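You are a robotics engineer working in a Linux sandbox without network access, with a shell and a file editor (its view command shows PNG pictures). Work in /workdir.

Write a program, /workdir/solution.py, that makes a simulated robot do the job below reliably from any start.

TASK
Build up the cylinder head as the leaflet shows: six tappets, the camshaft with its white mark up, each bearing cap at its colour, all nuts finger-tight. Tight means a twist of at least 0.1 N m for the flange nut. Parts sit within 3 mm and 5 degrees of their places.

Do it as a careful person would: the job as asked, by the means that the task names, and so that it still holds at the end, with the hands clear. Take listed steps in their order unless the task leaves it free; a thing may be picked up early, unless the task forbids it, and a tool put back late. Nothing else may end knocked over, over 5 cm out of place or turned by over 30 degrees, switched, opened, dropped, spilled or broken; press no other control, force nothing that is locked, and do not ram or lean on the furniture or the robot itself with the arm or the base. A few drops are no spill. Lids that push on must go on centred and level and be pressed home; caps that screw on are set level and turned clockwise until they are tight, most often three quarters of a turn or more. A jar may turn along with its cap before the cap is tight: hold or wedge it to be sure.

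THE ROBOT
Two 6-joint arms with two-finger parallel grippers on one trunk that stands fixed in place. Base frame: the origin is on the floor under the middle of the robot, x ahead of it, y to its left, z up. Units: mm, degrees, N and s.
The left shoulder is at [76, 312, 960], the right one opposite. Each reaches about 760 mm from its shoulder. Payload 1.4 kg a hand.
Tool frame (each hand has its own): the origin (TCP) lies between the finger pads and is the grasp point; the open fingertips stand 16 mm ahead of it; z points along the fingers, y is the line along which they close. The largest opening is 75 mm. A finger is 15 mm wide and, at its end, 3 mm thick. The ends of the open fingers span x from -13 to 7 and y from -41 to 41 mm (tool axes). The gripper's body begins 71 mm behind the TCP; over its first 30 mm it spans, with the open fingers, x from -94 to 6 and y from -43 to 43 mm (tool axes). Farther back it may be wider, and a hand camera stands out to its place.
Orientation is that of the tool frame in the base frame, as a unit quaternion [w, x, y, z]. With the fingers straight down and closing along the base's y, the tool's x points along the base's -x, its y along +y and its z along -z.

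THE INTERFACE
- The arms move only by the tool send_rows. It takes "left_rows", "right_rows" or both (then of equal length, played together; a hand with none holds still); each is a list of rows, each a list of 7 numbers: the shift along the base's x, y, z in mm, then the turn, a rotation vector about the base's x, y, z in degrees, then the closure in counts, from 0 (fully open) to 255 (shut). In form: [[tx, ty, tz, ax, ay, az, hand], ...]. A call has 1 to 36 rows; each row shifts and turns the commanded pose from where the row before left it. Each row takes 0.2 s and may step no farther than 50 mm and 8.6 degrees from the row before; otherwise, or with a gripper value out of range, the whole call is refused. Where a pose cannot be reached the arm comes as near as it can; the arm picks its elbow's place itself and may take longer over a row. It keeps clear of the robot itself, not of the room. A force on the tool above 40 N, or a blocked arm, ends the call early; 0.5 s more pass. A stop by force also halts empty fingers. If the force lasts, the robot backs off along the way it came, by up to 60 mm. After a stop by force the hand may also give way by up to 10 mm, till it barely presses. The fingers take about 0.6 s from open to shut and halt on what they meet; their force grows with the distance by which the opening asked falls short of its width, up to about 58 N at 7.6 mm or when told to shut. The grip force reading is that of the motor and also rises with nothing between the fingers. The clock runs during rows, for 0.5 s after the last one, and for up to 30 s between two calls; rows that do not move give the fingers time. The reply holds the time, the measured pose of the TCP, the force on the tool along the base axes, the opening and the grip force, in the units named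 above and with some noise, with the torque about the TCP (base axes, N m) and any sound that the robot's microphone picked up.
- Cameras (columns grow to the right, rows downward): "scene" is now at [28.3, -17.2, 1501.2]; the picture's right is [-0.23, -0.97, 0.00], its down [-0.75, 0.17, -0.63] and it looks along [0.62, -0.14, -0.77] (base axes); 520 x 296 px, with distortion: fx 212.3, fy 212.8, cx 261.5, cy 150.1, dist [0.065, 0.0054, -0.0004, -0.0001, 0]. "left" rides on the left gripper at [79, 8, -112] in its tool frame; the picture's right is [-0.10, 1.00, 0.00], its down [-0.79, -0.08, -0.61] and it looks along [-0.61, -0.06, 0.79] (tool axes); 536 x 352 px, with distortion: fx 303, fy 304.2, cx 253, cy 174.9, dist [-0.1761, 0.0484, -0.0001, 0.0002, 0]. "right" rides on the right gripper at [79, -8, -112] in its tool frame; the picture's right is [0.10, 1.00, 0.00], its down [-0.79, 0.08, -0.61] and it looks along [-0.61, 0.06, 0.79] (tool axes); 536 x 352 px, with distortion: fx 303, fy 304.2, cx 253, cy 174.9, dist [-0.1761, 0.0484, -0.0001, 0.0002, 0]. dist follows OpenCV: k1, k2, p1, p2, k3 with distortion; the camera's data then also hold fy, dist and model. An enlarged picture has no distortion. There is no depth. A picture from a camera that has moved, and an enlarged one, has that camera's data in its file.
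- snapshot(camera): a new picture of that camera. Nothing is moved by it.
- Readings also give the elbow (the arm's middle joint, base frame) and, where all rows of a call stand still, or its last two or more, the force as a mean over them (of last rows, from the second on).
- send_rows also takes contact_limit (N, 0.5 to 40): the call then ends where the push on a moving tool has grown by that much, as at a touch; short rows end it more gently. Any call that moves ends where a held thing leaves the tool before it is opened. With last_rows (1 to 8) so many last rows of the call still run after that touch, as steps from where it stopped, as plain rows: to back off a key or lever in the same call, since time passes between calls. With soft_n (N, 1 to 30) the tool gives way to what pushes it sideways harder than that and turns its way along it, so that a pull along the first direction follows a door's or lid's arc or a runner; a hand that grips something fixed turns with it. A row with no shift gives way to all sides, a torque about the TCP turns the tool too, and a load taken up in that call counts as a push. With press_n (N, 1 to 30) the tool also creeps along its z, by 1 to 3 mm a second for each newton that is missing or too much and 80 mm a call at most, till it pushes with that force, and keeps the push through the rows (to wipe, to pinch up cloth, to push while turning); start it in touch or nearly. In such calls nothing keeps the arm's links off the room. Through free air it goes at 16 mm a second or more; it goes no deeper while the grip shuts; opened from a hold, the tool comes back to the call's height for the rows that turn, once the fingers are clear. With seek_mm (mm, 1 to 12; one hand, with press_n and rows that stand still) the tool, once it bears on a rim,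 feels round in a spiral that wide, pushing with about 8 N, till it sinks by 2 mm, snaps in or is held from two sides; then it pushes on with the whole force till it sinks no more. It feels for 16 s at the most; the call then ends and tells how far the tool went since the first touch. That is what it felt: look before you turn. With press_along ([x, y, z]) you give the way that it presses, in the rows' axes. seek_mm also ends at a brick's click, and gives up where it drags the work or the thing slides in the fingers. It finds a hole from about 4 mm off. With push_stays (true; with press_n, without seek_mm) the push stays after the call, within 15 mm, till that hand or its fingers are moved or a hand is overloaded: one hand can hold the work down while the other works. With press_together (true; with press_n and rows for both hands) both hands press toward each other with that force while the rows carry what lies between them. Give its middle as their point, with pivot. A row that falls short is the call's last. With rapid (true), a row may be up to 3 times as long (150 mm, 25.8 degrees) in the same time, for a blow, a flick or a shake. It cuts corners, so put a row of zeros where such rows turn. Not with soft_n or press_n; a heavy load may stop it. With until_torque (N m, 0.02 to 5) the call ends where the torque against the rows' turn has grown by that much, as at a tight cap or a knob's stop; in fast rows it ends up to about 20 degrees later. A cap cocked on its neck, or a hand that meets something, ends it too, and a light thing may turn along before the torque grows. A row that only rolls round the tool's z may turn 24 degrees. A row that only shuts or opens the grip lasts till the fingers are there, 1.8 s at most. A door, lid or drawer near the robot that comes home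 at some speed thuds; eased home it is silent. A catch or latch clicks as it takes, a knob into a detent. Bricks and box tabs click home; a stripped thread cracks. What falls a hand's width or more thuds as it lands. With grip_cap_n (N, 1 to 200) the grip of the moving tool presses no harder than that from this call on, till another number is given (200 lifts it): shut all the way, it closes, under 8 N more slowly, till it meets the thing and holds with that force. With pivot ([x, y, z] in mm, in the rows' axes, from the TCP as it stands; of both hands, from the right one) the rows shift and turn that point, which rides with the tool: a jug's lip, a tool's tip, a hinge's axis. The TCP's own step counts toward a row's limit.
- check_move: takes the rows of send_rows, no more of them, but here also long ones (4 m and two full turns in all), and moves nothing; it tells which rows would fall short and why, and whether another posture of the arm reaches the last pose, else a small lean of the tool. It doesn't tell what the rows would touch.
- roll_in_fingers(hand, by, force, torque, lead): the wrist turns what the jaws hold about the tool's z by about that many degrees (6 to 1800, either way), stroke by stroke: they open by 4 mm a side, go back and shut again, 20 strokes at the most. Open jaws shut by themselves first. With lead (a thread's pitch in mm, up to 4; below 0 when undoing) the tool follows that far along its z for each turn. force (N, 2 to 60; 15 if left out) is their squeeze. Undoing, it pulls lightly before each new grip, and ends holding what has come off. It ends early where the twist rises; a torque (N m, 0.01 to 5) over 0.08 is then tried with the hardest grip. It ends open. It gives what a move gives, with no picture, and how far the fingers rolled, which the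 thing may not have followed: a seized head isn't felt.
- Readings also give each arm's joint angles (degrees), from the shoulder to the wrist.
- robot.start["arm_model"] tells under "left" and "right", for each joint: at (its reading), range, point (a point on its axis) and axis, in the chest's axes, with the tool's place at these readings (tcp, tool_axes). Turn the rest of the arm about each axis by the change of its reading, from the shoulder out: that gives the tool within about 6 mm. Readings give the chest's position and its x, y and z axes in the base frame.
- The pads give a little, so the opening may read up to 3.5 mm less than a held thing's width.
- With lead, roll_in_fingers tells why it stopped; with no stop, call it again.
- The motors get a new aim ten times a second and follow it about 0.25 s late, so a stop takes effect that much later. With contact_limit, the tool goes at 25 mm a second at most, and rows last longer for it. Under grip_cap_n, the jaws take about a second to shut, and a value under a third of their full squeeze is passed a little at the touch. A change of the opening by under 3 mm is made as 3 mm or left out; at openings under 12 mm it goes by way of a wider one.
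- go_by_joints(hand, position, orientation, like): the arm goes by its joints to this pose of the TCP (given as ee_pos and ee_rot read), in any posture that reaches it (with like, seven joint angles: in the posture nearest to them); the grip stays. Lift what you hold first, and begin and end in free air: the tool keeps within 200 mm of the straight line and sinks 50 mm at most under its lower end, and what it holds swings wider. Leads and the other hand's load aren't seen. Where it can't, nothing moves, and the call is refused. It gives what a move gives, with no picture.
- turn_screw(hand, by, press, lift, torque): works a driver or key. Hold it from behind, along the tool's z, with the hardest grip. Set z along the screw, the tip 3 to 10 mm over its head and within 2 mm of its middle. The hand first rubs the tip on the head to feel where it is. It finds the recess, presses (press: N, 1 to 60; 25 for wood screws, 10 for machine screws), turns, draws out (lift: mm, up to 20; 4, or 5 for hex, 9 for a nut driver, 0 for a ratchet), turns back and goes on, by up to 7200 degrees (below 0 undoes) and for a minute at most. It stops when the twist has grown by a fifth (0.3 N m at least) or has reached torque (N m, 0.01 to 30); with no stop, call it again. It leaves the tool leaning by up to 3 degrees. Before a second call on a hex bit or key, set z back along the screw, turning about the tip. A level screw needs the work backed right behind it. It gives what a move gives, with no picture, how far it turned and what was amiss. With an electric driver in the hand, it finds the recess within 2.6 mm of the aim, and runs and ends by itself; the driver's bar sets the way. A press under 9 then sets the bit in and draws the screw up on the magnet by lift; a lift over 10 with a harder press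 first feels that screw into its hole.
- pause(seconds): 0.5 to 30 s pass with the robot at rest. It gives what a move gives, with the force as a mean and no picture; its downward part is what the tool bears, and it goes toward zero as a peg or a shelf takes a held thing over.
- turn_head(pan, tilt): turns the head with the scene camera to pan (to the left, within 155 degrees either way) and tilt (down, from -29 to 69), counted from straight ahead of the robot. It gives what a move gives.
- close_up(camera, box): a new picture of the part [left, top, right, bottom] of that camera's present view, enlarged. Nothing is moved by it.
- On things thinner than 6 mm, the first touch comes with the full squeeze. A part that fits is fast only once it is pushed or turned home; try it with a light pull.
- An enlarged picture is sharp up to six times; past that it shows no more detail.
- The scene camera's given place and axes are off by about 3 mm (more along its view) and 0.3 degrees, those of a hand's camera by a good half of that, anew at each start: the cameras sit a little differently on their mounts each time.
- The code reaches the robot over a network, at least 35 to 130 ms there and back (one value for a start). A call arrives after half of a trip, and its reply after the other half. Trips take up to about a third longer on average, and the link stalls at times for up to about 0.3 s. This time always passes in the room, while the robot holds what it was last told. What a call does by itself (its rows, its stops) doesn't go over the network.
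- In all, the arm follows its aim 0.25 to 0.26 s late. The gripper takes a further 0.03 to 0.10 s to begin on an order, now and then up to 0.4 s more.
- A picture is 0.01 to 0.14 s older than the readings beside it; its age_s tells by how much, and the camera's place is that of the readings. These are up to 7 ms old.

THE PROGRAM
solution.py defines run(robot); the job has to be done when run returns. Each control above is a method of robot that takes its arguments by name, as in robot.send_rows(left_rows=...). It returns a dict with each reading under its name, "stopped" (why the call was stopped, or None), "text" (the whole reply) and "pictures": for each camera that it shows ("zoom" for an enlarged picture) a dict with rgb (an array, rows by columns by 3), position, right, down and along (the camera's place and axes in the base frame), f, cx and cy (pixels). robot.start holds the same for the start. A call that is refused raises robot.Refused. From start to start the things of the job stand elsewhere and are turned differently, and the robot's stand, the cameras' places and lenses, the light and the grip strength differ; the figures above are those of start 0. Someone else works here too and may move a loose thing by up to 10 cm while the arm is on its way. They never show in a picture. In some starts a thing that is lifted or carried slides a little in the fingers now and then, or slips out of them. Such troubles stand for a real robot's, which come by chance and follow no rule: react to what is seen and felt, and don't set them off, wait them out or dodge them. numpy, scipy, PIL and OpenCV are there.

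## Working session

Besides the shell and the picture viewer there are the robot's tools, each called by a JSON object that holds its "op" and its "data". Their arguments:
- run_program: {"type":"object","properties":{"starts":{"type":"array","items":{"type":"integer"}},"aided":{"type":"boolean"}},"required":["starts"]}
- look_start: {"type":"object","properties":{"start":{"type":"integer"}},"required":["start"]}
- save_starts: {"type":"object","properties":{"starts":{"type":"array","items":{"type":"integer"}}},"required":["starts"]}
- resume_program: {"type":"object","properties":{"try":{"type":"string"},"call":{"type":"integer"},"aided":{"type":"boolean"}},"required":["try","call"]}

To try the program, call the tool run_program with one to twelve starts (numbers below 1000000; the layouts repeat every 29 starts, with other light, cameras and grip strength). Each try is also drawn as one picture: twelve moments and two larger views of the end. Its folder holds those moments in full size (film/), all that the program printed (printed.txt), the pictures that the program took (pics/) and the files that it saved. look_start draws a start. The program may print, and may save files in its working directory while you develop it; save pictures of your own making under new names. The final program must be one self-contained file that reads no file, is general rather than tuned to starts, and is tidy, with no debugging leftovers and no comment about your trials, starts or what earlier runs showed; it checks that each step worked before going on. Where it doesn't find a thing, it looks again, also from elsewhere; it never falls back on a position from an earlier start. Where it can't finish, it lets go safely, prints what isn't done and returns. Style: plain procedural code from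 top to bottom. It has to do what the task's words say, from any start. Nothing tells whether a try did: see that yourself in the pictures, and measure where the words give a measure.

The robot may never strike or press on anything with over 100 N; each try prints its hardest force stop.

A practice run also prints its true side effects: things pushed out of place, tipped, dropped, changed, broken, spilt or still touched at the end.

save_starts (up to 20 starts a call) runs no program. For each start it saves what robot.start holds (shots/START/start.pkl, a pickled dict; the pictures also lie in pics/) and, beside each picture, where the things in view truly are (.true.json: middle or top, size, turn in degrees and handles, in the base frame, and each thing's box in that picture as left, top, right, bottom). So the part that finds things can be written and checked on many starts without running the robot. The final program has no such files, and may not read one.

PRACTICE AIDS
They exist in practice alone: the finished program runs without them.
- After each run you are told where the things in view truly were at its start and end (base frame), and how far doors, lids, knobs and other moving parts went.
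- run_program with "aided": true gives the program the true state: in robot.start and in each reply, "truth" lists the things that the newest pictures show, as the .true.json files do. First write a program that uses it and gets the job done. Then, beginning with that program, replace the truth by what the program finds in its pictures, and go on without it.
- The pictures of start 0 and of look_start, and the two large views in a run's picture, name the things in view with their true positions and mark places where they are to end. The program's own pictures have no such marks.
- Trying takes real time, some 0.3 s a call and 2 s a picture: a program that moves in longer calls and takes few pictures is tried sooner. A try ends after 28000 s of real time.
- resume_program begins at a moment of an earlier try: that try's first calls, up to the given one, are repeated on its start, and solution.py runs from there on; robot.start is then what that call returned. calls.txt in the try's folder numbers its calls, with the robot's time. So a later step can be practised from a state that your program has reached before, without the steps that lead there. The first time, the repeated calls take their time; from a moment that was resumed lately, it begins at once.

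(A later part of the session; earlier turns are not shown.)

```bash
cd /workdir; cat src/3_see.py src/4_models.py
```

```text
# ---------------------------------------------------------------- pictures

def camera_in_base(picture):
    u, _, v = np.linalg.svd(np.stack([picture['right'], picture['down'], picture['along']], 1))
    T = shift(picture['position'])
    T[:3, :3] = u @ v
    return T


def pixels(view, points):
    """Image places of points given in the camera's frame."""
    return points[..., :2] / np.maximum(points[..., 2:], 1) * view['f'] + view['centre']


def project(view, points):
    return pixels(view, apply(inv(view['pose']), points))


def blot(view, points):
    """Bars the part of a view that the hull of these points covers."""
    hull = cv2.convexHull(np.clip(project(view, points), -9000, 9000).astype(np.int32))
    cv2.fillConvexPoly(view['barred'], hull, 1)


def take(camera, around=None, width=None):
    """An enlarged view, `width` mm wide, round a point; the whole view if none is given."""
    lens = world['lenses'][camera]
    rows, columns = lens['rgb'].shape[:2]
    box = [0, 0, columns, rows]
    if around is not None:
        at = apply(inv(world['scene'] if camera == 'scene' else camera_pose(camera)), around)
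        u, v = at[:2] / at[2] * np.polyval([lens['dist'][1], lens['dist'][0], 1], min(1, (at[:2] ** 2).sum() / at[2] ** 2))
        half = np.clip(width / 2 * lens['f'] / at[2], columns / 12, columns / 2) * np.array([1, rows / columns])
        middle = np.clip((lens['cx'] + lens['f'] * u, lens['cy'] + lens['f'] * v), half, (columns, rows) - half)
        box = [int(round(edge)) for edge in (*(middle - half), *(middle + half))]
    picture = world['robot'].close_up(camera=camera, box=box)['pictures']['zoom']
    rgb = np.asarray(picture['rgb'], np.float32) / 255
    view = dict(camera=camera, f=picture['f'], centre=np.array([picture['cx'], picture['cy']]),
                rgb=rgb, smooth=cv2.GaussianBlur(np.sqrt(rgb), (0, 0), 0.7), barred=np.zeros(rgb.shape[:2], np.uint8))
    if camera == 'scene':
        view['pose'] = world['scene'] = world['base'] @ camera_in_base(picture)
        return view
    view.update(pose=camera_pose(camera), tool=tool_pose(camera), gap=arms[camera]['gap'])
    for side, (a, b) in itertools.product((-1, 1), zip(FINGER, FINGER[1:])):
        blot(view, apply(view['tool'], [(x, side * (view['gap'] / 2 + y), z) for z, back, front, thick in (a, b)
                                        for x in (back - 1, front + 1) for y in (-0.7, thick + 1)]))
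    blot(view, apply(view['tool'], list(itertools.product((-80, 10), (-65, 65), (-54, -100)))))
    return view


# ---------------------------------------------------------------- fitting outlines
# A model is a function that gives, for an eye at some place in the thing's own frame,
# the points of the edges in sight and the direction of the edge at each.

def segment(a, b, n):
    a, b = np.array(a, float), np.array(b, float)
    return np.c_[a + (np.arange(n)[:, None] + 0.7) / (n + 0.4) * (b - a), np.tile((b - a) / np.linalg.norm(b - a), (n, 1))]


def polyline(corners, spacing):
    return np.vstack([segment(a, b, max(1, round(np.linalg.norm(np.subtract(a, b)) / spacing)))
                      for a, b in zip(corners, corners[1:])])


def rectangle(a, b, spacing):
    """The rectangle with these opposite corners, square to an axis."""
    axis = np.flatnonzero(np.not_equal(a, b))[0]
    c, d = list(a), list(b)
    c[axis], d[axis] = b[axis], a[axis]
    return polyline([a, c, b, d, a], spacing)


def arc(centre, radius, n, middle=0, span=360):
    a = np.radians(middle + span * ((np.arange(n) + 0.5) / n - 0.5))
    return np.c_[centre + radius * np.c_[np.cos(a), np.sin(a), 0 * a], -np.sin(a), np.cos(a), 0 * a]


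def bearing(eye, centre=(0, 0)):
    return np.degrees(np.arctan2(eye[1] - centre[1], eye[0] - centre[0]))


def flanks(centre, radius, low, high, eye, n):
    """The two outlines of an upright cylinder."""
    off = np.degrees(np.arccos(min(1, radius / np.hypot(*(eye[:2] - centre)))))
    feet = arc((*centre, 0), radius, 2, bearing(eye, centre), 4 * off)[:, :3]
    return np.vstack([segment(foot + (0, 0, low), foot + (0, 0, high), n) for foot in feet])


def moved(T, edges):
    return np.c_[apply(T, edges[:, :3]), edges[:, 3:] @ T[:3, :3].T]


def in_sight(edges, eye, boxes):
    """Leaves out the points that lie behind boxes, each given by two opposite corners."""
    boxes, points = np.array(boxes, float), edges[:, None, :3]
    ray = eye - points
    ray = np.where(np.abs(ray) < 1e-6, 1e-6, ray) / np.linalg.norm(ray, axis=2, keepdims=True)
    a = (np.minimum(boxes[:, :3], boxes[:, 3:]) + 0.3 - points) / ray
    b = (np.maximum(boxes[:, :3], boxes[:, 3:]) - 0.3 - points) / ray
    enter, leave = np.minimum(a, b).max(2), np.maximum(a, b).min(2)
    return edges[~((leave > np.maximum(enter, 0) + 0.5) & (leave > 2.5)).any(1)]


def past_disc(edges, eye, radius, low, high):
    """Leaves out the points that lie behind a disc round the z axis."""
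    at, ray = edges[:, :3], eye - edges[:, :3] + 1e-6
    enter, leave = np.sort(((low + 0.3, high - 0.3) - at[:, 2:]) / ray[:, 2:], 1).clip(0).T
    nearest = np.clip(-(at * ray)[:, :2].sum(1) / (ray[:, :2] ** 2).sum(1), enter, leave)
    return edges[(leave == 0) | (np.linalg.norm((at + nearest[:, None] * ray)[:, :2], axis=1) > radius - 0.3)]


def outline_in(view, model, T):
    """A model's points that a view shows, with their image places and edge normals."""
    to_camera = inv(view['pose']) @ T
    edges = model(inv(to_camera)[:3, 3])
    seen = moved(to_camera, edges)
    uv = pixels(view, seen[:, :3])
    along = pixels(view, seen[:, :3] + 0.1 * seen[:, 3:]) - uv
    length = np.linalg.norm(along, axis=1)
    size = np.array(view['barred'].shape[::-1])
    ok = (seen[:, 2] > 20) & (uv > 4).all(1) & (uv < size - 5).all(1) & (length * seen[:, 2] > 0.012 * view['f'])
    ok[ok] = view['barred'][uv[ok, 1].astype(int), uv[ok, 0].astype(int)] == 0
    return edges[ok, :3], uv[ok], along[ok, ::-1] * (-1, 1) / length[ok, None]


def sample(image, uv):
    uv = uv.astype(np.float32)
    return cv2.remap(image, uv[..., 0], uv[..., 1], cv2.INTER_LINEAR, borderMode=cv2.BORDER_REPLICATE)


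def edges_near(view, uv, normal, reach_px):
    """The four strongest edges across each point: their offsets and how much each counts."""
    offsets = np.arange(-reach_px - 1, reach_px + 1.01, 0.5)
    across = uv[:, None] + offsets[:, None] * normal[:, None]
    profile = sum(sample(view['smooth'], across + k * normal[:, None, ::-1] * (1, -1)) for k in (-1.5, 0, 1.5)) / 3
    slope = np.linalg.norm(profile[:, 2:] - profile[:, :-2], axis=2)
    a, b, c = slope[:, :-2], slope[:, 1:-1], slope[:, 2:]
    strength = np.where((b >= c) & (b > a) & (b > 0.01), b, 0)
    offsets = offsets[2:-2] + 0.25 * (a - c) / np.minimum(a - 2 * b + c, -1e-9)
    best = np.argsort(-strength, 1)[:, :4]
    strength = np.take_along_axis(strength, best, 1)
    return (np.where(strength > 0, np.take_along_axis(offsets, best, 1), 0),
            strength / (strength + 0.03) * np.sqrt(strength / (strength[:, :1] + 1e-9)))


def fit(views, model, start, doubt, T=None, blurs=(3, 1.7, 1), edge_error=0.0):
    """Draws a model onto the edges in the views, from pose T, held to `start` by `doubt`.

    Returns the pose, its covariance and the share of the outline that lies on edges."""
    T = start if T is None else T
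    prior, information, support = inv(doubt), inv(doubt), 0.0
    for blur in blurs:
        found = []
        for view in views:
            points, uv, normal = outline_in(view, model, T)
            if len(points) > 3:
                offsets, worth = edges_near(view, uv, normal, int(2 * blur + 1.5))
                found.append((view, points, normal, (uv * normal).sum(1)[:, None] + offsets, worth))
        if not found:
            return T, doubt, 0.0
        for _ in range(4):
            information, pull, weights = prior, -prior @ six(inv(start) @ T), []
            for view, points, normal, targets, worth in found:
                to_camera = inv(view['pose']) @ T
                seen = apply(to_camera, points)
                misses = targets - (pixels(view, seen) * normal).sum(1)[:, None]
                votes = worth * np.exp(-0.5 * (misses / blur) ** 2)
                miss, weight = misses[np.arange(len(votes)), votes.argmax(1)], votes.max(1)
                slope = np.c_[normal, -(normal * seen[:, :2]).sum(1) / seen[:, 2]] * view['f'] / seen[:, 2:] @ to_camera[:3, :3]
                J = np.c_[slope, np.radians(np.cross(points, slope))]
                sure = weight / (blur ** 2 + (edge_error * view['f'] / seen[:, 2]) ** 2)
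                information = information + J.T * sure @ J
                pull = pull + J.T @ (sure * miss)
                weights.append(weight)
            T = T @ pose(np.linalg.solve(information, pull))
        support = np.concatenate(weights).mean()
    return T, inv(information), support


def likely_places(view, model, T, within, count):
    """Slides a model's outline over a view by up to `within` mm; the best poses."""
    points, uv, normal = outline_in(view, model, T)
    if len(points) < 8:
        return []
    scale = view['f'] / np.median(apply(inv(view['pose']) @ T, points)[:, 2])
    stride = max(1.5, within * scale / 22)
    soft = cv2.GaussianBlur(view['smooth'], (0, 0), 0.7 * stride)
    grid = np.arange(-within * scale, within * scale + stride, stride)
    slides = np.stack(np.meshgrid(grid, grid), -1).reshape(-1, 2)
    thin = slice(None, None, len(points) // 200 + 1)
    at, across = uv[thin, None] + slides, stride * normal[thin, None]
    slope = np.linalg.norm(sample(soft, at + across) - sample(soft, at - across), axis=2)
    score = (slope / (slope + 0.05)).mean(0).reshape(len(grid), -1)
    peaks = np.flatnonzero(score == cv2.dilate(score, np.ones((3, 3))))
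    peaks = peaks[np.argsort(-score.flat[peaks])[:count]]
    return [shift(view['pose'][:3, :2] @ slides[k] / scale) @ T for k in peaks]


def find(views, model, start, doubt, within, variants=(np.eye(4),), count=3, blurs=(4, 2.5, 1.5, 1)):
    """Like fit, but searches first; `variants` are other attitudes to try."""
    tries = [T for variant in variants for T in likely_places(views[0], model, start @ variant, within, count)]
    fits = [fit(views, model, start, doubt, T, blurs) for T in tries]
    return max(fits, key=lambda result: result[2], default=(start, doubt, 0.0))


def spread(*deviations, about=np.eye(4)):
    """A covariance from deviations along and about the world's axes, for a thing at pose `about`."""
    A = np.kron(np.eye(2), about[:3, :3])
    return A.T @ np.diag(np.array(deviations, float) ** 2) @ A


# ---------------------------------------------------------------- the things' shapes

BEARINGS = {'red': 80, 'yellow': 0, 'blue': -80}
BORES = (100, 60, 20, -20, -60, -100)
STUD_X, STUD_TOP, POST_TOP = 24, 57.25, 25.9
# Sections of a finger: z, back x, front x, thickness.
FINGER = ((15, -5.4, 6, 3), (4, -15.2, 6, 4.1), (-6, -24.1, 6, 5.9), (-14, -31.3, 6, 8.2), (-28, -43.7, 6.5, 13.9),
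          (-50, -62, 8, 22), (-70, -80, 8, 26))


def head_model(eye):
    edges, boxes = [], [(-50, -127, -62, 50, 127, -1.5)]
    for y in BEARINGS.values():
        edges += [rectangle((-52.64, y - 9.05, 4.87), (-46, y + 9.05, 4.87), 3),
                  rectangle((-33.33, y - 6.92, 9.27), (-33.33, y + 6.92, 23.43), 2.5)]
        boxes.append((-15, y - 6, 0, 15, y + 6, 16))
        for s in (-1, 1):
            stud = (s * STUD_X, y)
            edges += [flanks(stud, 3.89, 28, 55, eye, 8),
                      arc((*stud, STUD_TOP), 2.85, 6, bearing(eye, stud) + 180, 160),
                      rectangle((s * 15.2, y - 8.93, POST_TOP), (s * 33, y + 8.93, POST_TOP), 4.3)]
            edges += [segment((s * x, y + side, 2), (s * x, y + side, 25), 4) for x in (15.2, 32.9) for side in (-8.55, 8.55)]
            boxes += [(s * 15, y - 8.8, 0, s * 33, y + 8.8, POST_TOP), (s * STUD_X - 3, y - 3, 0, s * STUD_X + 3, y + 3, 56)]
        port = [arc((0, 9.22 * s, 0), 13, 6, 90 * s, 175) for s in (-1, 1)]
        port += [segment((13 * s, -9.22 * s, 0), (13 * s, 9.22 * s, 0), 5) for s in (-1, 1)]
        port = moved(shift(-55.74, y, -40.1) @ spin(1, 90), np.vstack(port))
        port[:, 0] += 3.45 * ((np.cross(port[:, 3:], (1, 0, 0)) * (eye - port[:, :3])).sum(1) < 0)
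        edges.append(port)
    for y in BORES:
        near, steep = bearing(eye, (0, y)), eye[2] > np.hypot(eye[0], eye[1] - y)
        edges += [arc((0, y, 0), 13.18, 16, near + 180, 180),
                  arc((0, y, 0), 13.18, 12, near, 160) if steep else arc((0, y, 1), 14.2, 10, near, 90)]
    plate = rectangle((-69.74, -159.56, -82.3), (69.74, 159.56, -82.3), 13)
    plate[:, 2] -= 5.7 * ((np.cross(plate[:, 3:], (0, 0, 1)) * (eye - plate[:, :3])).sum(1) > 0)
    for s in (-1, 1):
        edges += [arc((57.9 * s, y, -81.3), 7.81, 10) for y in (-147.8, 147.8)]
        edges += [segment((50.64 * s, y, -60), (50.64 * s, y, -12), 6) for y in (-127.74, 127.74)]
        edges += [segment((-44, 127.9 * s, z), (44, 127.9 * s, z), 10) for z in (0, -62.7)]
        edges.append(rectangle((45.34 * s, -127.9, 4.53), (53.83 * s, 127.9, 4.53), 11))
        boxes.append((45.4 * s, -127.9, -4, 53.7 * s, 127.9, 4.3))
    edges = [in_sight(np.vstack(edges + [plate]), eye, boxes + fitted_boxes())]
    for part in fitted():
        if part['kind'] not in ROUND:
            own = moved(part['pose'], KINDS[part['kind']]['model'](apply(inv(part['pose']), eye)))
            edges.append(in_sight(own[::3], eye, boxes + fitted_boxes(part)))
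    return np.vstack(edges)


def fingers_model(eye):
    """The outline of the wide open fingers, in the tool's frame."""
    lines = (((6.37, 2.83, 14), (7, 8.26, -18), 14), ((7, 11.42, -23), (7, 20.64, -45), 8), ((6.37, 2.83, 14.93), (6.37, 0, 14.93), 3),
             ((6.37, 0, 14.93), (-5, 0, 14.93), 6), ((-7.5, 0.1, 12), (-16.5, -0.05, 1), 8))
    return np.vstack([segment(*((x, s * (OPEN / 2 + y), z) for x, y, z in (a, b)), n) for a, b, n in lines for s in (-1, 1)])


LEAFLET = np.array([(152, 211.5, 263), (0, 211.5, 0), (0, -211.5, 0), (152, -211.5, 263)])


def leaflet_model(eye):
    """The leaning sheet, from the middle of its foot."""
    return polyline([*LEAFLET, LEAFLET[0]], 10)


def tappet_model(eye):
    near = bearing(eye)
    edges = [arc((0, 0, 23.3), 12.95, 12, near, 140), arc((0, 0, 0.8), 12.95, 14, near, 150), flanks((0, 0), 12.95, 2, 12, eye, 6)]
    edges += [arc((0, 0, 24), 12.2, 48, near)] * int(eye[2] > 24) + [arc((0, 0, 0), 12.2, 48, near)] * int(eye[2] < 0)
    return np.vstack(edges + [flanks((0, 0), 12.95, 12, 22, eye, 6)] * int(eye[2] < 16))


def nut_model(eye):
    """A flange nut, its flats square to x."""
    near = bearing(eye)
    edges = [arc((0, 0, 0.28), 8.5, 20, near, 190), arc((0, 0, 1.4), 8.5, 10, near, 120)]
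    if eye[2] > 11:
        edges += [arc((0, 0, 11), 6.22, 24, near), arc((0, 0, 11), 4.34, 24, near)]
    if eye[2] < 0:
        edges += [arc((0, 0, 0.1), 8.4, 18, near + 180, 170), arc((0, 0, 0), 4.34, 24, near)]
    for turn in range(0, 360, 60):
        if abs(wrap(turn + 30 - near)) < 115:
            edges.append(moved(spin(2, turn + 30), segment((7.55, 0, 3), (7.55, 0, 9.5), 4)))
        if abs(wrap(turn - near)) < 75:
            edges += [moved(spin(2, turn), segment((6.5, -3.75, z), (6.5, 3.75, z), 4)) for z in (2.6, 10.7)[:1 + int(eye[2] < 11)]]
    return past_disc(np.vstack(edges), eye, 8.4, 0, 1.4)


def cap_model(eye):
    """A bearing cap, its length along x."""
    level = 0.17 * np.hypot(*eye[:2])
    faces = [18] * int(eye[2] - 18 > level) + [0] * int(eye[2] < -level)
    edges = [rectangle((-14.65, -5.26, 18.2), (14.65, 5.26, 18.2), 1.5)] * (18 in faces)
    for s in (-1, 1):
        edges.append(moved(shift(0, 6 * s, 0) @ spin(0, 90), arc((0, 0, 0), 11.6, 10, 90, 170)))
        for z in faces:
            edges += [arc((STUD_X * s, 0, z), 4.31, 16), segment(((14.9 if z else 11.6) * s, -6, z), ((14.9 if z else 11.6) * s, 6, z), 6)]
        if 18 not in faces and s * eye[1] > abs(eye[0]):
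            edges.append(segment((-14, 6 * s, 18), (14, 6 * s, 18), 14))
        if faces or s * eye[0] > 0:
            edges += [segment((x * s, -7, z), (x * s, 7, z), 10) for x, z in ((32.8, 18), (33.1, 0.2))]
        edges += [segment((17 * s, y, z), (31 * s, y, z), 6) for y in (-9.1, 9.1) for z in (0.2, 18)]
        for x, y in itertools.product((-7, 7), repeat=2):
            sides = flanks((STUD_X * s + x, y), 2.1, 2, 16, eye, 4 if faces else 14)
            edges.append(sides[((sides[:, :2] - (STUD_X * s + x, y)) * (x, y) > -1).all(1)])
    return in_sight(np.vstack(edges), eye, [(-33, -9.3, 0, -15, 9.3, 18), (15, -9.3, 0, 33, 9.3, 18), (-15, -6, 0, 15, 6, 18)])


def camshaft_model(eye):
    """The camshaft along y, white mark up. It is drawn standing on end and then laid down."""
    lying = spin(0, -90)
    eye = apply(inv(lying), eye)
    lobe = np.vstack([arc((0, 0, 0), 14.75, 14, 180, 253), arc((14.6, 0, 0), 6.04, 4, 0, 107),
                      segment((8.8, -11.85, 0), (18.2, -4.85, 0), 4), segment((18.2, 4.85, 0), (8.8, 11.85, 0), 4)])
    tooth = polyline([(23.9, -3.07, 0), (27.4, 0, 0), (23.9, 3.07, 0)], 9)
    teeth = np.vstack([moved(spin(2, 360 / 22 * k - 90), tooth) for k in range(1, 22)])
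    discs = [(moved(spin(2, nose), lobe), 14.75, y - 5.55, y + 5.55) for y, nose in zip(BORES, np.repeat((-90, 150, 30), 2))]
    discs += [(arc((0, 0, 0), r, 20), r, a, b) for r, a, b in ((13, 6.6, 9.4), (13, -9.4, -6.6), (16, 133, 149), (11, -122, 140))]
    discs.append((teeth, 24, 136.2, 142))
    edges = [flanks((0, 0), 11, -122, 133, eye, 60), rectangle((-3.55, -28.3, 135.6), (3.55, -28.3, 142.5), 1.7)]
    edges += [segment((x, -28.3, z), (x, -17, z), 5) for x in (-3.55, 3.55) for z in (135.6, 142.5)]
    for rim, _, low, high in discs:
        front = (np.cross(rim[:, 3:], (0, 0, 1)) * (eye - rim[:, :3])).sum(1) > 0
        edges += [moved(shift(0, 0, z), rim[front | (s * (eye[2] - z) > 0)]) for z, s in ((low, -1), (high, 1))]
    edges = in_sight(np.vstack(edges), eye, [(-3.55, -28.3, 135.6, 3.55, -14, 142.5)])
    for _, radius, low, high in discs:
        edges = past_disc(edges, eye, radius, low, high)
    return moved(lying, edges)


# A solid is an upright block with rounded corners: x, y, half length, half width, radius, bottom, top.
HEAD_SOLIDS = [(0, 0, 54, 128, 0, TABLE, 0), (0, 0, 70, 160, 0, TABLE, PLATE)] + [
    (58 * s, y, 0, 0, 8, TABLE, PLATE + 7) for s in (-1, 1) for y in (-148, 148)] + [
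    (49.6 * s, 0, 4.3, 128, 0, 0, 4.6) for s in (-1, 1)] + [
    (x * s, y, *shape) for y in BEARINGS.values() for s in (-1, 1) for x, *shape in (
        (STUD_X, 0, 0, 3.9, 0, STUD_TOP), (STUD_X, 8.9, 8.9, 0, 0, POST_TOP), (12, 3, 6, 0, 0, POST_TOP), (4.5, 4.5, 6, 0, 0, 18))]
LEAFLET_SOLIDS = [(100 + 0.29 * z, 0, 100 - 0.29 * z, 213, 0, 0, z + 11) for z in range(0, 263, 11)]
CRADLE_SOLIDS = [(0, 0, 22, 100, 0, 0, 9), (0, 80, 22, 6, 0, 0, 34), (0, -80, 22, 6, 0, 0, 34)]
ROBOT_SOLIDS = [(0, 0, 172, 500, 0, 0, 860), (60, 300, 0, 0, 60, 0, 1000), (60, -300, 0, 0, 60, 0, 1000)]
# askew: doubt about a found part's turn; width: where it is gripped; opening, squeeze: of the fingers, to take it;
# mouth, seat: its height as it starts into its place, and in it; hover: how far over the mouth it is lined up;
# slack: how well, along and about each axis; sway: how hard it is worked in along x and y.
KINDS = {
    'camshaft': dict(model=camshaft_model, askew=2, width=22, opening=56, squeeze=200, kg=0.8,
                     mouth=33, seat=26, hover=8, slack=(1.5, 0.6, 4, 0.8, 1.5, 1), sway=(0.7, 3.3),
                     solids=[(0, 6, 9, 128, 0, -11, 11), (0, 141, 16, 8, 0, -16, 16)]
                     + [(0, 139, a, 3.5, 0, -b, b) for a, b in ((27.5, 14), (23.5, 23.5), (14, 28.5))]
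                     + [(0, y, 12, 1.5, 0, -13, 13) for y in (-8, 8)]
                     + [(x, y, 15, 5.6, 0, -16, top) for y, x, top in zip(BORES, (0, 0, -2, -2, 2, 2), (21, 21, 15, 15, 15, 15))]),
    'cap': dict(model=cap_model, askew=6, width=12, opening=40, squeeze=40, kg=0.04,
                mouth=STUD_TOP, seat=26.3, hover=5, slack=(0.6, 0.6, 3, 2.5, 2.5, 1.2), sway=(1, 1),
                solids=[(0, 0, 15, 6, 0, 0, 18), (24, 0, 9, 9, 0, 0, 18), (-24, 0, 9, 9, 0, 0, 18)]),
    'tappet': dict(model=tappet_model, askew=0, width=26, opening=48, squeeze=40, kg=0.05,
                   mouth=0, seat=-11.6, hover=5, slack=(0.6, 0.6, 3, 2.5, 2.5, 15), sway=(1, 1),
                   solids=[(0, 0, 0, 0, 13, 0, 24)]),
    'nut': dict(model=nut_model, askew=20, width=13, opening=34, squeeze=40, kg=0.01,
                mouth=STUD_TOP, seat=44.1, hover=5, slack=(0.6, 0.6, 3, 2.5, 2.5, 15), sway=(1, 1),
                solids=[(0, 0, 0, 0, 7, 0, 11), (0, 0, 0, 0, 8.5, 0, 3)]),
}
ROUND = ('tappet', 'nut')
PADS = (0, 0, 9)


def kind_of(name):
    return name.split()[-1]


def turns_of(kind):
    askew = KINDS[kind]['askew']
    return [spin(2, turn) for turn in ((0, -askew, askew) if askew else (0,))]


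def middle(kind, T):
    return apply(T, (0, 20, 0) if kind == 'camshaft' else (0, 0, KINDS[kind]['solids'][0][6] / 2))


def fitted():
    return [part for part in world['parts'] if part['state'] == 'fitted']


def fitted_boxes(without=None):
    """Boxes round the parts that already sit on the head."""
    return [(*(part['pose'][:3, 3] + (x - a - r, y - b - r, bottom)), *(part['pose'][:3, 3] + (x + a + r, y + b + r, top)))
            for part in fitted() if part is not without for x, y, a, b, r, bottom, top in KINDS[part['kind']]['solids']]


def hulls(kind, margin=0.0):
    """For each solid of a part, points on its outline."""
    return [np.vstack([arc((x + i * a, y + j * b, z), r + margin, 12 if r else 4)[:, :3]
                       for i in (-1, 1) for j in (-1, 1) for z in (bottom - margin, top + margin)])
            for x, y, a, b, r, bottom, top in KINDS[kind]['solids']]


def hull(kind):
    return np.vstack(hulls(kind))


def rests(kind):
    """The ways in which a small part may lie on a level face, its middle over the origin."""
    ways = []
    for tipped in (0, 101 if kind == 'nut' else 90, 180):
        T = spin(0, tipped) @ shift(-middle(kind, np.eye(4)))
        turns = range(0, 360, 15) if tipped % 180 else {'tappet': (0,), 'nut': (0, 20, 40), 'cap': range(0, 180, 12)}[kind]
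        ways += [shift(0, 0, -apply(T, hull(kind))[:, 2].min()) @ spin(2, turn) @ T for turn in turns]
    return ways


def stands(part):
    return lean(part['pose']) < 12


def floor_of(kind, T):
    return apply(T, hull(kind))[:, 2].min()


def bulk(part):
    """A part's pose and solids; a block round it if it is not upright."""
    if stands(part):
        return part['pose'], KINDS[part['kind']]['solids']
    points = apply(part['pose'], hull(part['kind']))
    (x, y), (length, width), turn = cv2.minAreaRect(points[:, :2].astype(np.float32))
    return shift(x, y, 0) @ spin(2, turn), [(0, 0, length / 2, width / 2, 0, points[:, 2].min(), points[:, 2].max())]
```

```bash
cd /workdir; cat hooks.py exp_0.py mk.sh ed.py tmp/r.py py; cat tmp/far.py
```

```text
# ======== development hooks
import os, pickle, time
np.set_printoptions(precision=2, suppress=True, linewidth=200)
class Logged:
    def __init__(s, r): s.r = r; s.start = r.start; s.Refused = r.Refused; s.n = 0; s.last = r.start; s.f = open('log.txt', 'w'); s.t0 = time.time()
    def __getattr__(s, name):
        def call(**k):
            r = getattr(s.r, name)(**k); s.n += 1
            if 'left_ee_pos' in r: s.last = r
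            s.reply = r
            brief = {a: (len(b) if a.endswith('rows') and not a.startswith('last') else b) for a, b in k.items()}
            hs = [h for h in HANDS if h + '_rows' in k or k.get('hand') == h]
            extra = [l for l in r['text'].split('\n') if not l.startswith(('time', 'left', 'right', 'chest', 'head'))]
            print(s.n, name, brief, 't', r.get('time'), *[(r.get(h + '_ee_pos'), r.get(h + '_wrist_force'), r.get(h + '_torque'), r.get(h + '_finger_gap'), r.get(h + '_grip_force'), [round(x) for x in r.get(h + '_joint angles', [])]) for h in hs], extra if name != 'close_up' else '', file=s.f, flush=True)
            return r
        return call
def say(*a):
    r = world['robot']; print('[%d]' % r.n, *a, file=r.f, flush=True); print('[%d]' % r.n, *a, file=open('say.txt', 'a'))
_take = take
def take(camera, around=None, width=None):
    v = _take(camera, around, width); v['n'] = world['robot'].n
    os.makedirs('my', exist_ok=True)
    pickle.dump(dict({a: b for a, b in v.items() if a not in ('smooth', 'rgb', 'barred')}, rgb=(v['rgb'] * 255 + .5).astype('u1'), barred=np.packbits(v['barred']), tag=world.get('tag'), read=camera_in_base(world['robot'].reply['pictures']['zoom']), q=arms.get(camera, {}).get('q'), fitted=list(world.get('fitted', []))), open('my/%04d.pkl' % v['n'], 'wb'))
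    return v
def traced(name, show):
    f = globals()[name]
    def g(*a, **k):
        world['tag'] = name; t0 = time.process_time(); r = f(*a, **k); say(name, *show(r, *a), *['cpu %.0f' % (time.process_time() - t0)] * (time.process_time() - t0 > 3)); return r
    globals()[name] = g
def hp(h):
    if not arms[h]['part']: return tool_pose(h)[:3, 3]
    T = held_pose(h); return six(T @ spin(2, -heading(T) if arms[h]['part']['kind'] in ROUND else -180 * (abs(heading(T)) > 90)))
def tilt_of(T): return round(np.degrees(np.arctan2(-T[2, 0], -T[2, 2])))
def lead_now(h): return np.linalg.norm((forward(h, arms[h]['aim']) - forward(h, arms[h]['read']))[:3, 3])
_find = find
def find(*a, **k):
    r = _find(*a, **k); world['support'] = r[2]; return r
traced('look_at', lambda r, h, p, w: (r, round(world['support'], 2), middle(p['kind'], p['pose']), 'lean', round(lean(p['pose']))))
traced('lie_of', lambda r, k, v, at, w: (k, v['n'], np.round(at), round(r[1], 2), r[0] is not None and round(lean(r[0]))))
traced('find_fallen', lambda r, n, g: (n, len(g), [(round(float(x[0]), 3), x[1].round().tolist()) for x in sorted(g, key=lambda x: -x[0])[:4]], [middle(p['kind'], p['pose']).round() for p in world['parts'][-1:]]))
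traced('landing', lambda r, h, s: (r[:3, 3], 'lean', round(lean(r)), 'tilt', tilt_of(spin(2, -heading(tool_for(h, r) @ spin(1, 180))) @ tool_for(h, r))))
traced('look_at_work', lambda r, h, *a: (round(r, 2), hp(h)))
traced('look_at_load', lambda r, h, *a: (round(r, 2), arms[h]['held'][:3, 3]))
traced('settle', lambda r, h, *a: (round(r, 2), hp(h)))
traced('land', lambda r, h, *a: (hp(h), arms[h]['aim'] - arms[h]['q']))
traced('work_in', lambda r, h, *a: (hp(h), arms[h]['aim'] - arms[h]['q']))
traced('set_fingers', lambda r, h, *a: (r,))
traced('pick', lambda r, h, *a: (r and six(inv(arms[h]['held'])),))
traced('let_go', lambda r, h, *a: ())
traced('put_down', lambda r, h, *a: ())
traced('press_home', lambda r, p, f: (f,))
traced('nut_height', lambda r, *a: (round(r, 1),))
traced('find_fingers', lambda r, h: (r, six(arms[h]['mount'])))
traced('find_head', lambda r: (six(inv(world['base'])),))
traced('newly_at', lambda r, *a: (None if r is None else six(r['pose']),))
traced('vantage', lambda r, s: (s, r[0], r[0] and six(tool_pose(*r))))
traced('recognise', lambda r, *a: ({k: [p['pose'][:2, 3].round().astype(int).tolist() for p in world['parts'] if p['kind'] == k and p['state'] == 'loose'] for k in KINDS}, 'leaflet' in world['fixtures'] and six(world['fixtures']['leaflet'][0])[[0, 1, 5]].round()))
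def show_plan(r, ps, m=np.eye(4)):
    if not r: return ('none',)
    G = r[0]['pose'] @ r[2] @ r[3]; az = np.degrees(np.arctan2(-G[0, 1], G[1, 1]))
    return ('=====', r[0]['name'], r[0]['pose'][:2, 3].round(), *['lean %d' % lean(r[0]['pose'])] * (not stands(r[0])), '->', m[:2, 3], r[1], 'az', round(az), 'tilt', tilt_of(spin(2, -az) @ G), 'via', r[4][0][:2, 3].round() if r[4] else None)
traced('route', show_plan)
_rescue = rescue
def rescue(ps):
    r = _rescue(ps)
    if ps: say('route', *show_plan(r, ps), 'RESCUE')
    return r
traced('attitude_for', lambda r, h, m: ('az', round(heading(r[0])), 'sink', r[1]))
traced('stroke_for', lambda r, p: ('=====', r[0], tilt_of(r[1]), int(r[2]), int(r[3])))
_nudge = nudge
def nudge(h, change):
    q = arms[h]['q']; _nudge(h, change); say('nudge', change, arms[h]['q'] - q)
_send = send
def send(h, commands, **k):
    heavy = arms[h]['load'] > HEAVY
    try: _send(h, commands, **k)
    finally:
        if heavy: say('lead', round(np.linalg.norm((forward(h, commands[-1][0]) - forward(h, arms[h]['read']))[:3, 3])), commands[-1][0] - arms[h]['read'])
_print = print
def print(*a, **k):
    if 'file' not in k: say('TROUBLE', *a)
    _print(*a, **k)
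_wake = wake
def wake(robot): _wake(Logged(robot))
_install = install
def install(name, place):
    os.makedirs('states', exist_ok=True); n = world['robot'].n
    pickle.dump(({k: v for k, v in world.items() if k not in ('robot', 'first views')}, arms), open('states/%04d.pkl' % n, 'wb')); say('STEP', name, place, world['robot'].last.get('time'))
    _install(name, place)
def load(robot, path):
    w, a = pickle.load(open(path, 'rb')); world.update(w, robot=Logged(robot))
    for h in HANDS: arms[h].update(a[h])
_sight = sight_head
def sight_head(h, views, within=0):
    e0, d0, t0 = arms[h]['errors'].copy(), arms[h]['doubt'].copy(), tool_pose(h)
    r = _sight(h, views, within); de = arms[h]['errors'] - e0
    say('sight', h, within, round(r, 2), step_between(t0, tool_pose(h)).round(1), 'chi', round(de @ inv(d0) @ de, 1), 'q', arms[h]['q'].round())
    return r
#!/bin/bash
# mk.sh [experiment.py]: builds lib.py (dev import) and solution.py
cd /workdir; cat src/[0-9]*.py > lib.py
if [ -n "$1" ]; then cat lib.py hooks.py $1 > solution.py; else cp lib.py solution.py; fi
python3 -c "import solution"
import re
def sub(f,a,b):
    f='/workdir/'+f; s=open(f).read(); assert s.count(a)==1,(f,a,s.count(a)); open(f,'w').write(s.replace(a,b))
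def func(f,name,new):
    f='/workdir/'+f; s=open(f).read(); i=s.index('def %s('%name); m=re.compile(r'\n\n\n(?=\S)|\n*\Z').search(s,i)
    open(f,'w').write(s[:i]+new.strip('\n')+s[m.start():] if new else s[:i]+s[m.end():])
from tmp.feas import *
only=os.environ.get('K')
for s in map(int,sys.argv[1:]):
    setup(s); t0=time.time(); out=''
    for kind,places in (('tappet',[(0,y) for y in BORES]),('camshaft',[(0,0)]),('cap',[(0,80),(0,0),(0,-80)]),('nut',[(x,y) for y in (0,80,-80) for x in (24,-24)])):
      out+=' '+kind[:3]+':'
      for pl in places:
        m=shift(*pl,KINDS[kind]['mouth']); o=' '
        ps=[p for p in world['parts'] if p['kind']==kind and p['state']=='loose']
        if only and kind not in only:
            if ps: ps[0].update(state='fitted',pose=shift(*pl,KINDS[kind]['seat']),place=pl)
            continue
        for k in range(2):
          if not ps: o+='none'; break
          hid=[p for p in ps if p['pose'][0,3]>95 and abs(p['pose'][1,3])<100 or (kind=='tappet' and p.get('moved'))]; ps=hid or ps
          r=route(ps,m)
          if not r: r=rescue(ps); o+='R'+(str(round(any_grip(r[1],r[0],r[0]['pose'])[0])) if r else '')
          if r: p,h,turn,g,spot=r; spot=spot[0] if spot else None
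          else: o+='FAIL%s'%[(*p['pose'][:2,3].round().tolist(),round(heading(p['pose']))) for p in ps]; p=ps[0]; p.update(pose=free_spots(p)[0],moved=True) if kind!='camshaft' else 0; continue
          o+='%s%d'%(h[0],tilt_of(g))
          if spot is None:
            arms[h].update(part=p,held=inv(g)); T,sink=attitude_for(h,m); arms[h]['part']=None
            c=grip_costs(h,p,m,'fit',[(g,sink,0)])[0][0]
            o+='@%d'%heading(T)+('s%d'%sink if sink!=SINKS[kind][0][0] else '')+('(%d q%d)'%(c,joints_for(h,T@g)[2]) if c>8 else '')
            p.update(state='fitted',pose=shift(*pl,KINDS[kind]['seat']),place=pl); break
          p.update(pose=spot,moved=True)
        if kind=='nut' and p['state']=='fitted':
            try: r=stroke_for(p); o+='/%d'%(r[2]-r[3])
            except Trouble as e: o+='/FAIL'
        out+=o
    print(s,HEADS[s],out,'%.0fs'%(time.time()-t0),flush=True)
#!/bin/bash
# ./py script.py [args]: runs with /workdir on the path, output trimmed
cd /workdir; PYTHONPATH=$PYTHONPATH:/workdir python3 "$@" 2>&1 | cut -c1-${C:-260} | head -${N:-70}
from dv import *
def signed(points,around):
    room=np.full(len(points),30.)
    for T,(x,y,a,b,r,bo,top) in around:
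        l=points-apply(T,(x,y,top)); f=np.abs(l[...,:2]@T[:2,:2])-(a,b)
        d=np.linalg.norm(np.maximum(f,0),axis=-1)+np.minimum(f.max(-1),0)-r
        room=np.minimum(room,np.where((d>0)&(l[...,2]>0),np.hypot(d,l[...,2]),np.maximum(d,l[...,2])).min(1))
    return room
for st,name in (('runs/035_start138/states/0534.pkl','blue cap'),('runs/035_start122/states/0427.pkl','yellow cap')):
    w,a=pickle.load(open(st,'rb')); world.update(w)
    for h in HANDS: arms[h].update(a[h])
    P=loose(name)[0]; print(name,six(P['pose']).round(), 'base',apply(inv(world['base']),P['pose'][:3,3]).round(),{k:six(v[0]).round()[[0,1,5]] for k,v in world['fixtures'].items()},[(p['name'],p['pose'][:2,3].round()) for p in world['parts'] if p['kind']=='cap'])
    around=obstacles(P); h='right'; print(arms[h]['errors'][:6])
    for turn in (0,90,180,270):
      for tilt in (30,40,45,50,55,60):
        T=P['pose']@spin(2,np.array([turn]))@pinch(6,tilt); q=joints_for(h,T)
        az=wrap(heading(P['pose'])+turn)
        if abs(az)>100: continue
        gap=75 if turn%180 else 40
        print(round(az),tilt,q.round(),'fingers %.0f body %.0f cam %.0f'%tuple(signed(apply(T,p),around)[0] for p in (finger_points(gap,4),BODY,apply(spin(2,-5.8),CAMERA))),'table',[(apply(T,p)[...,2].min()-TABLE).round() for p in (BODY,CAMERA)])
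```

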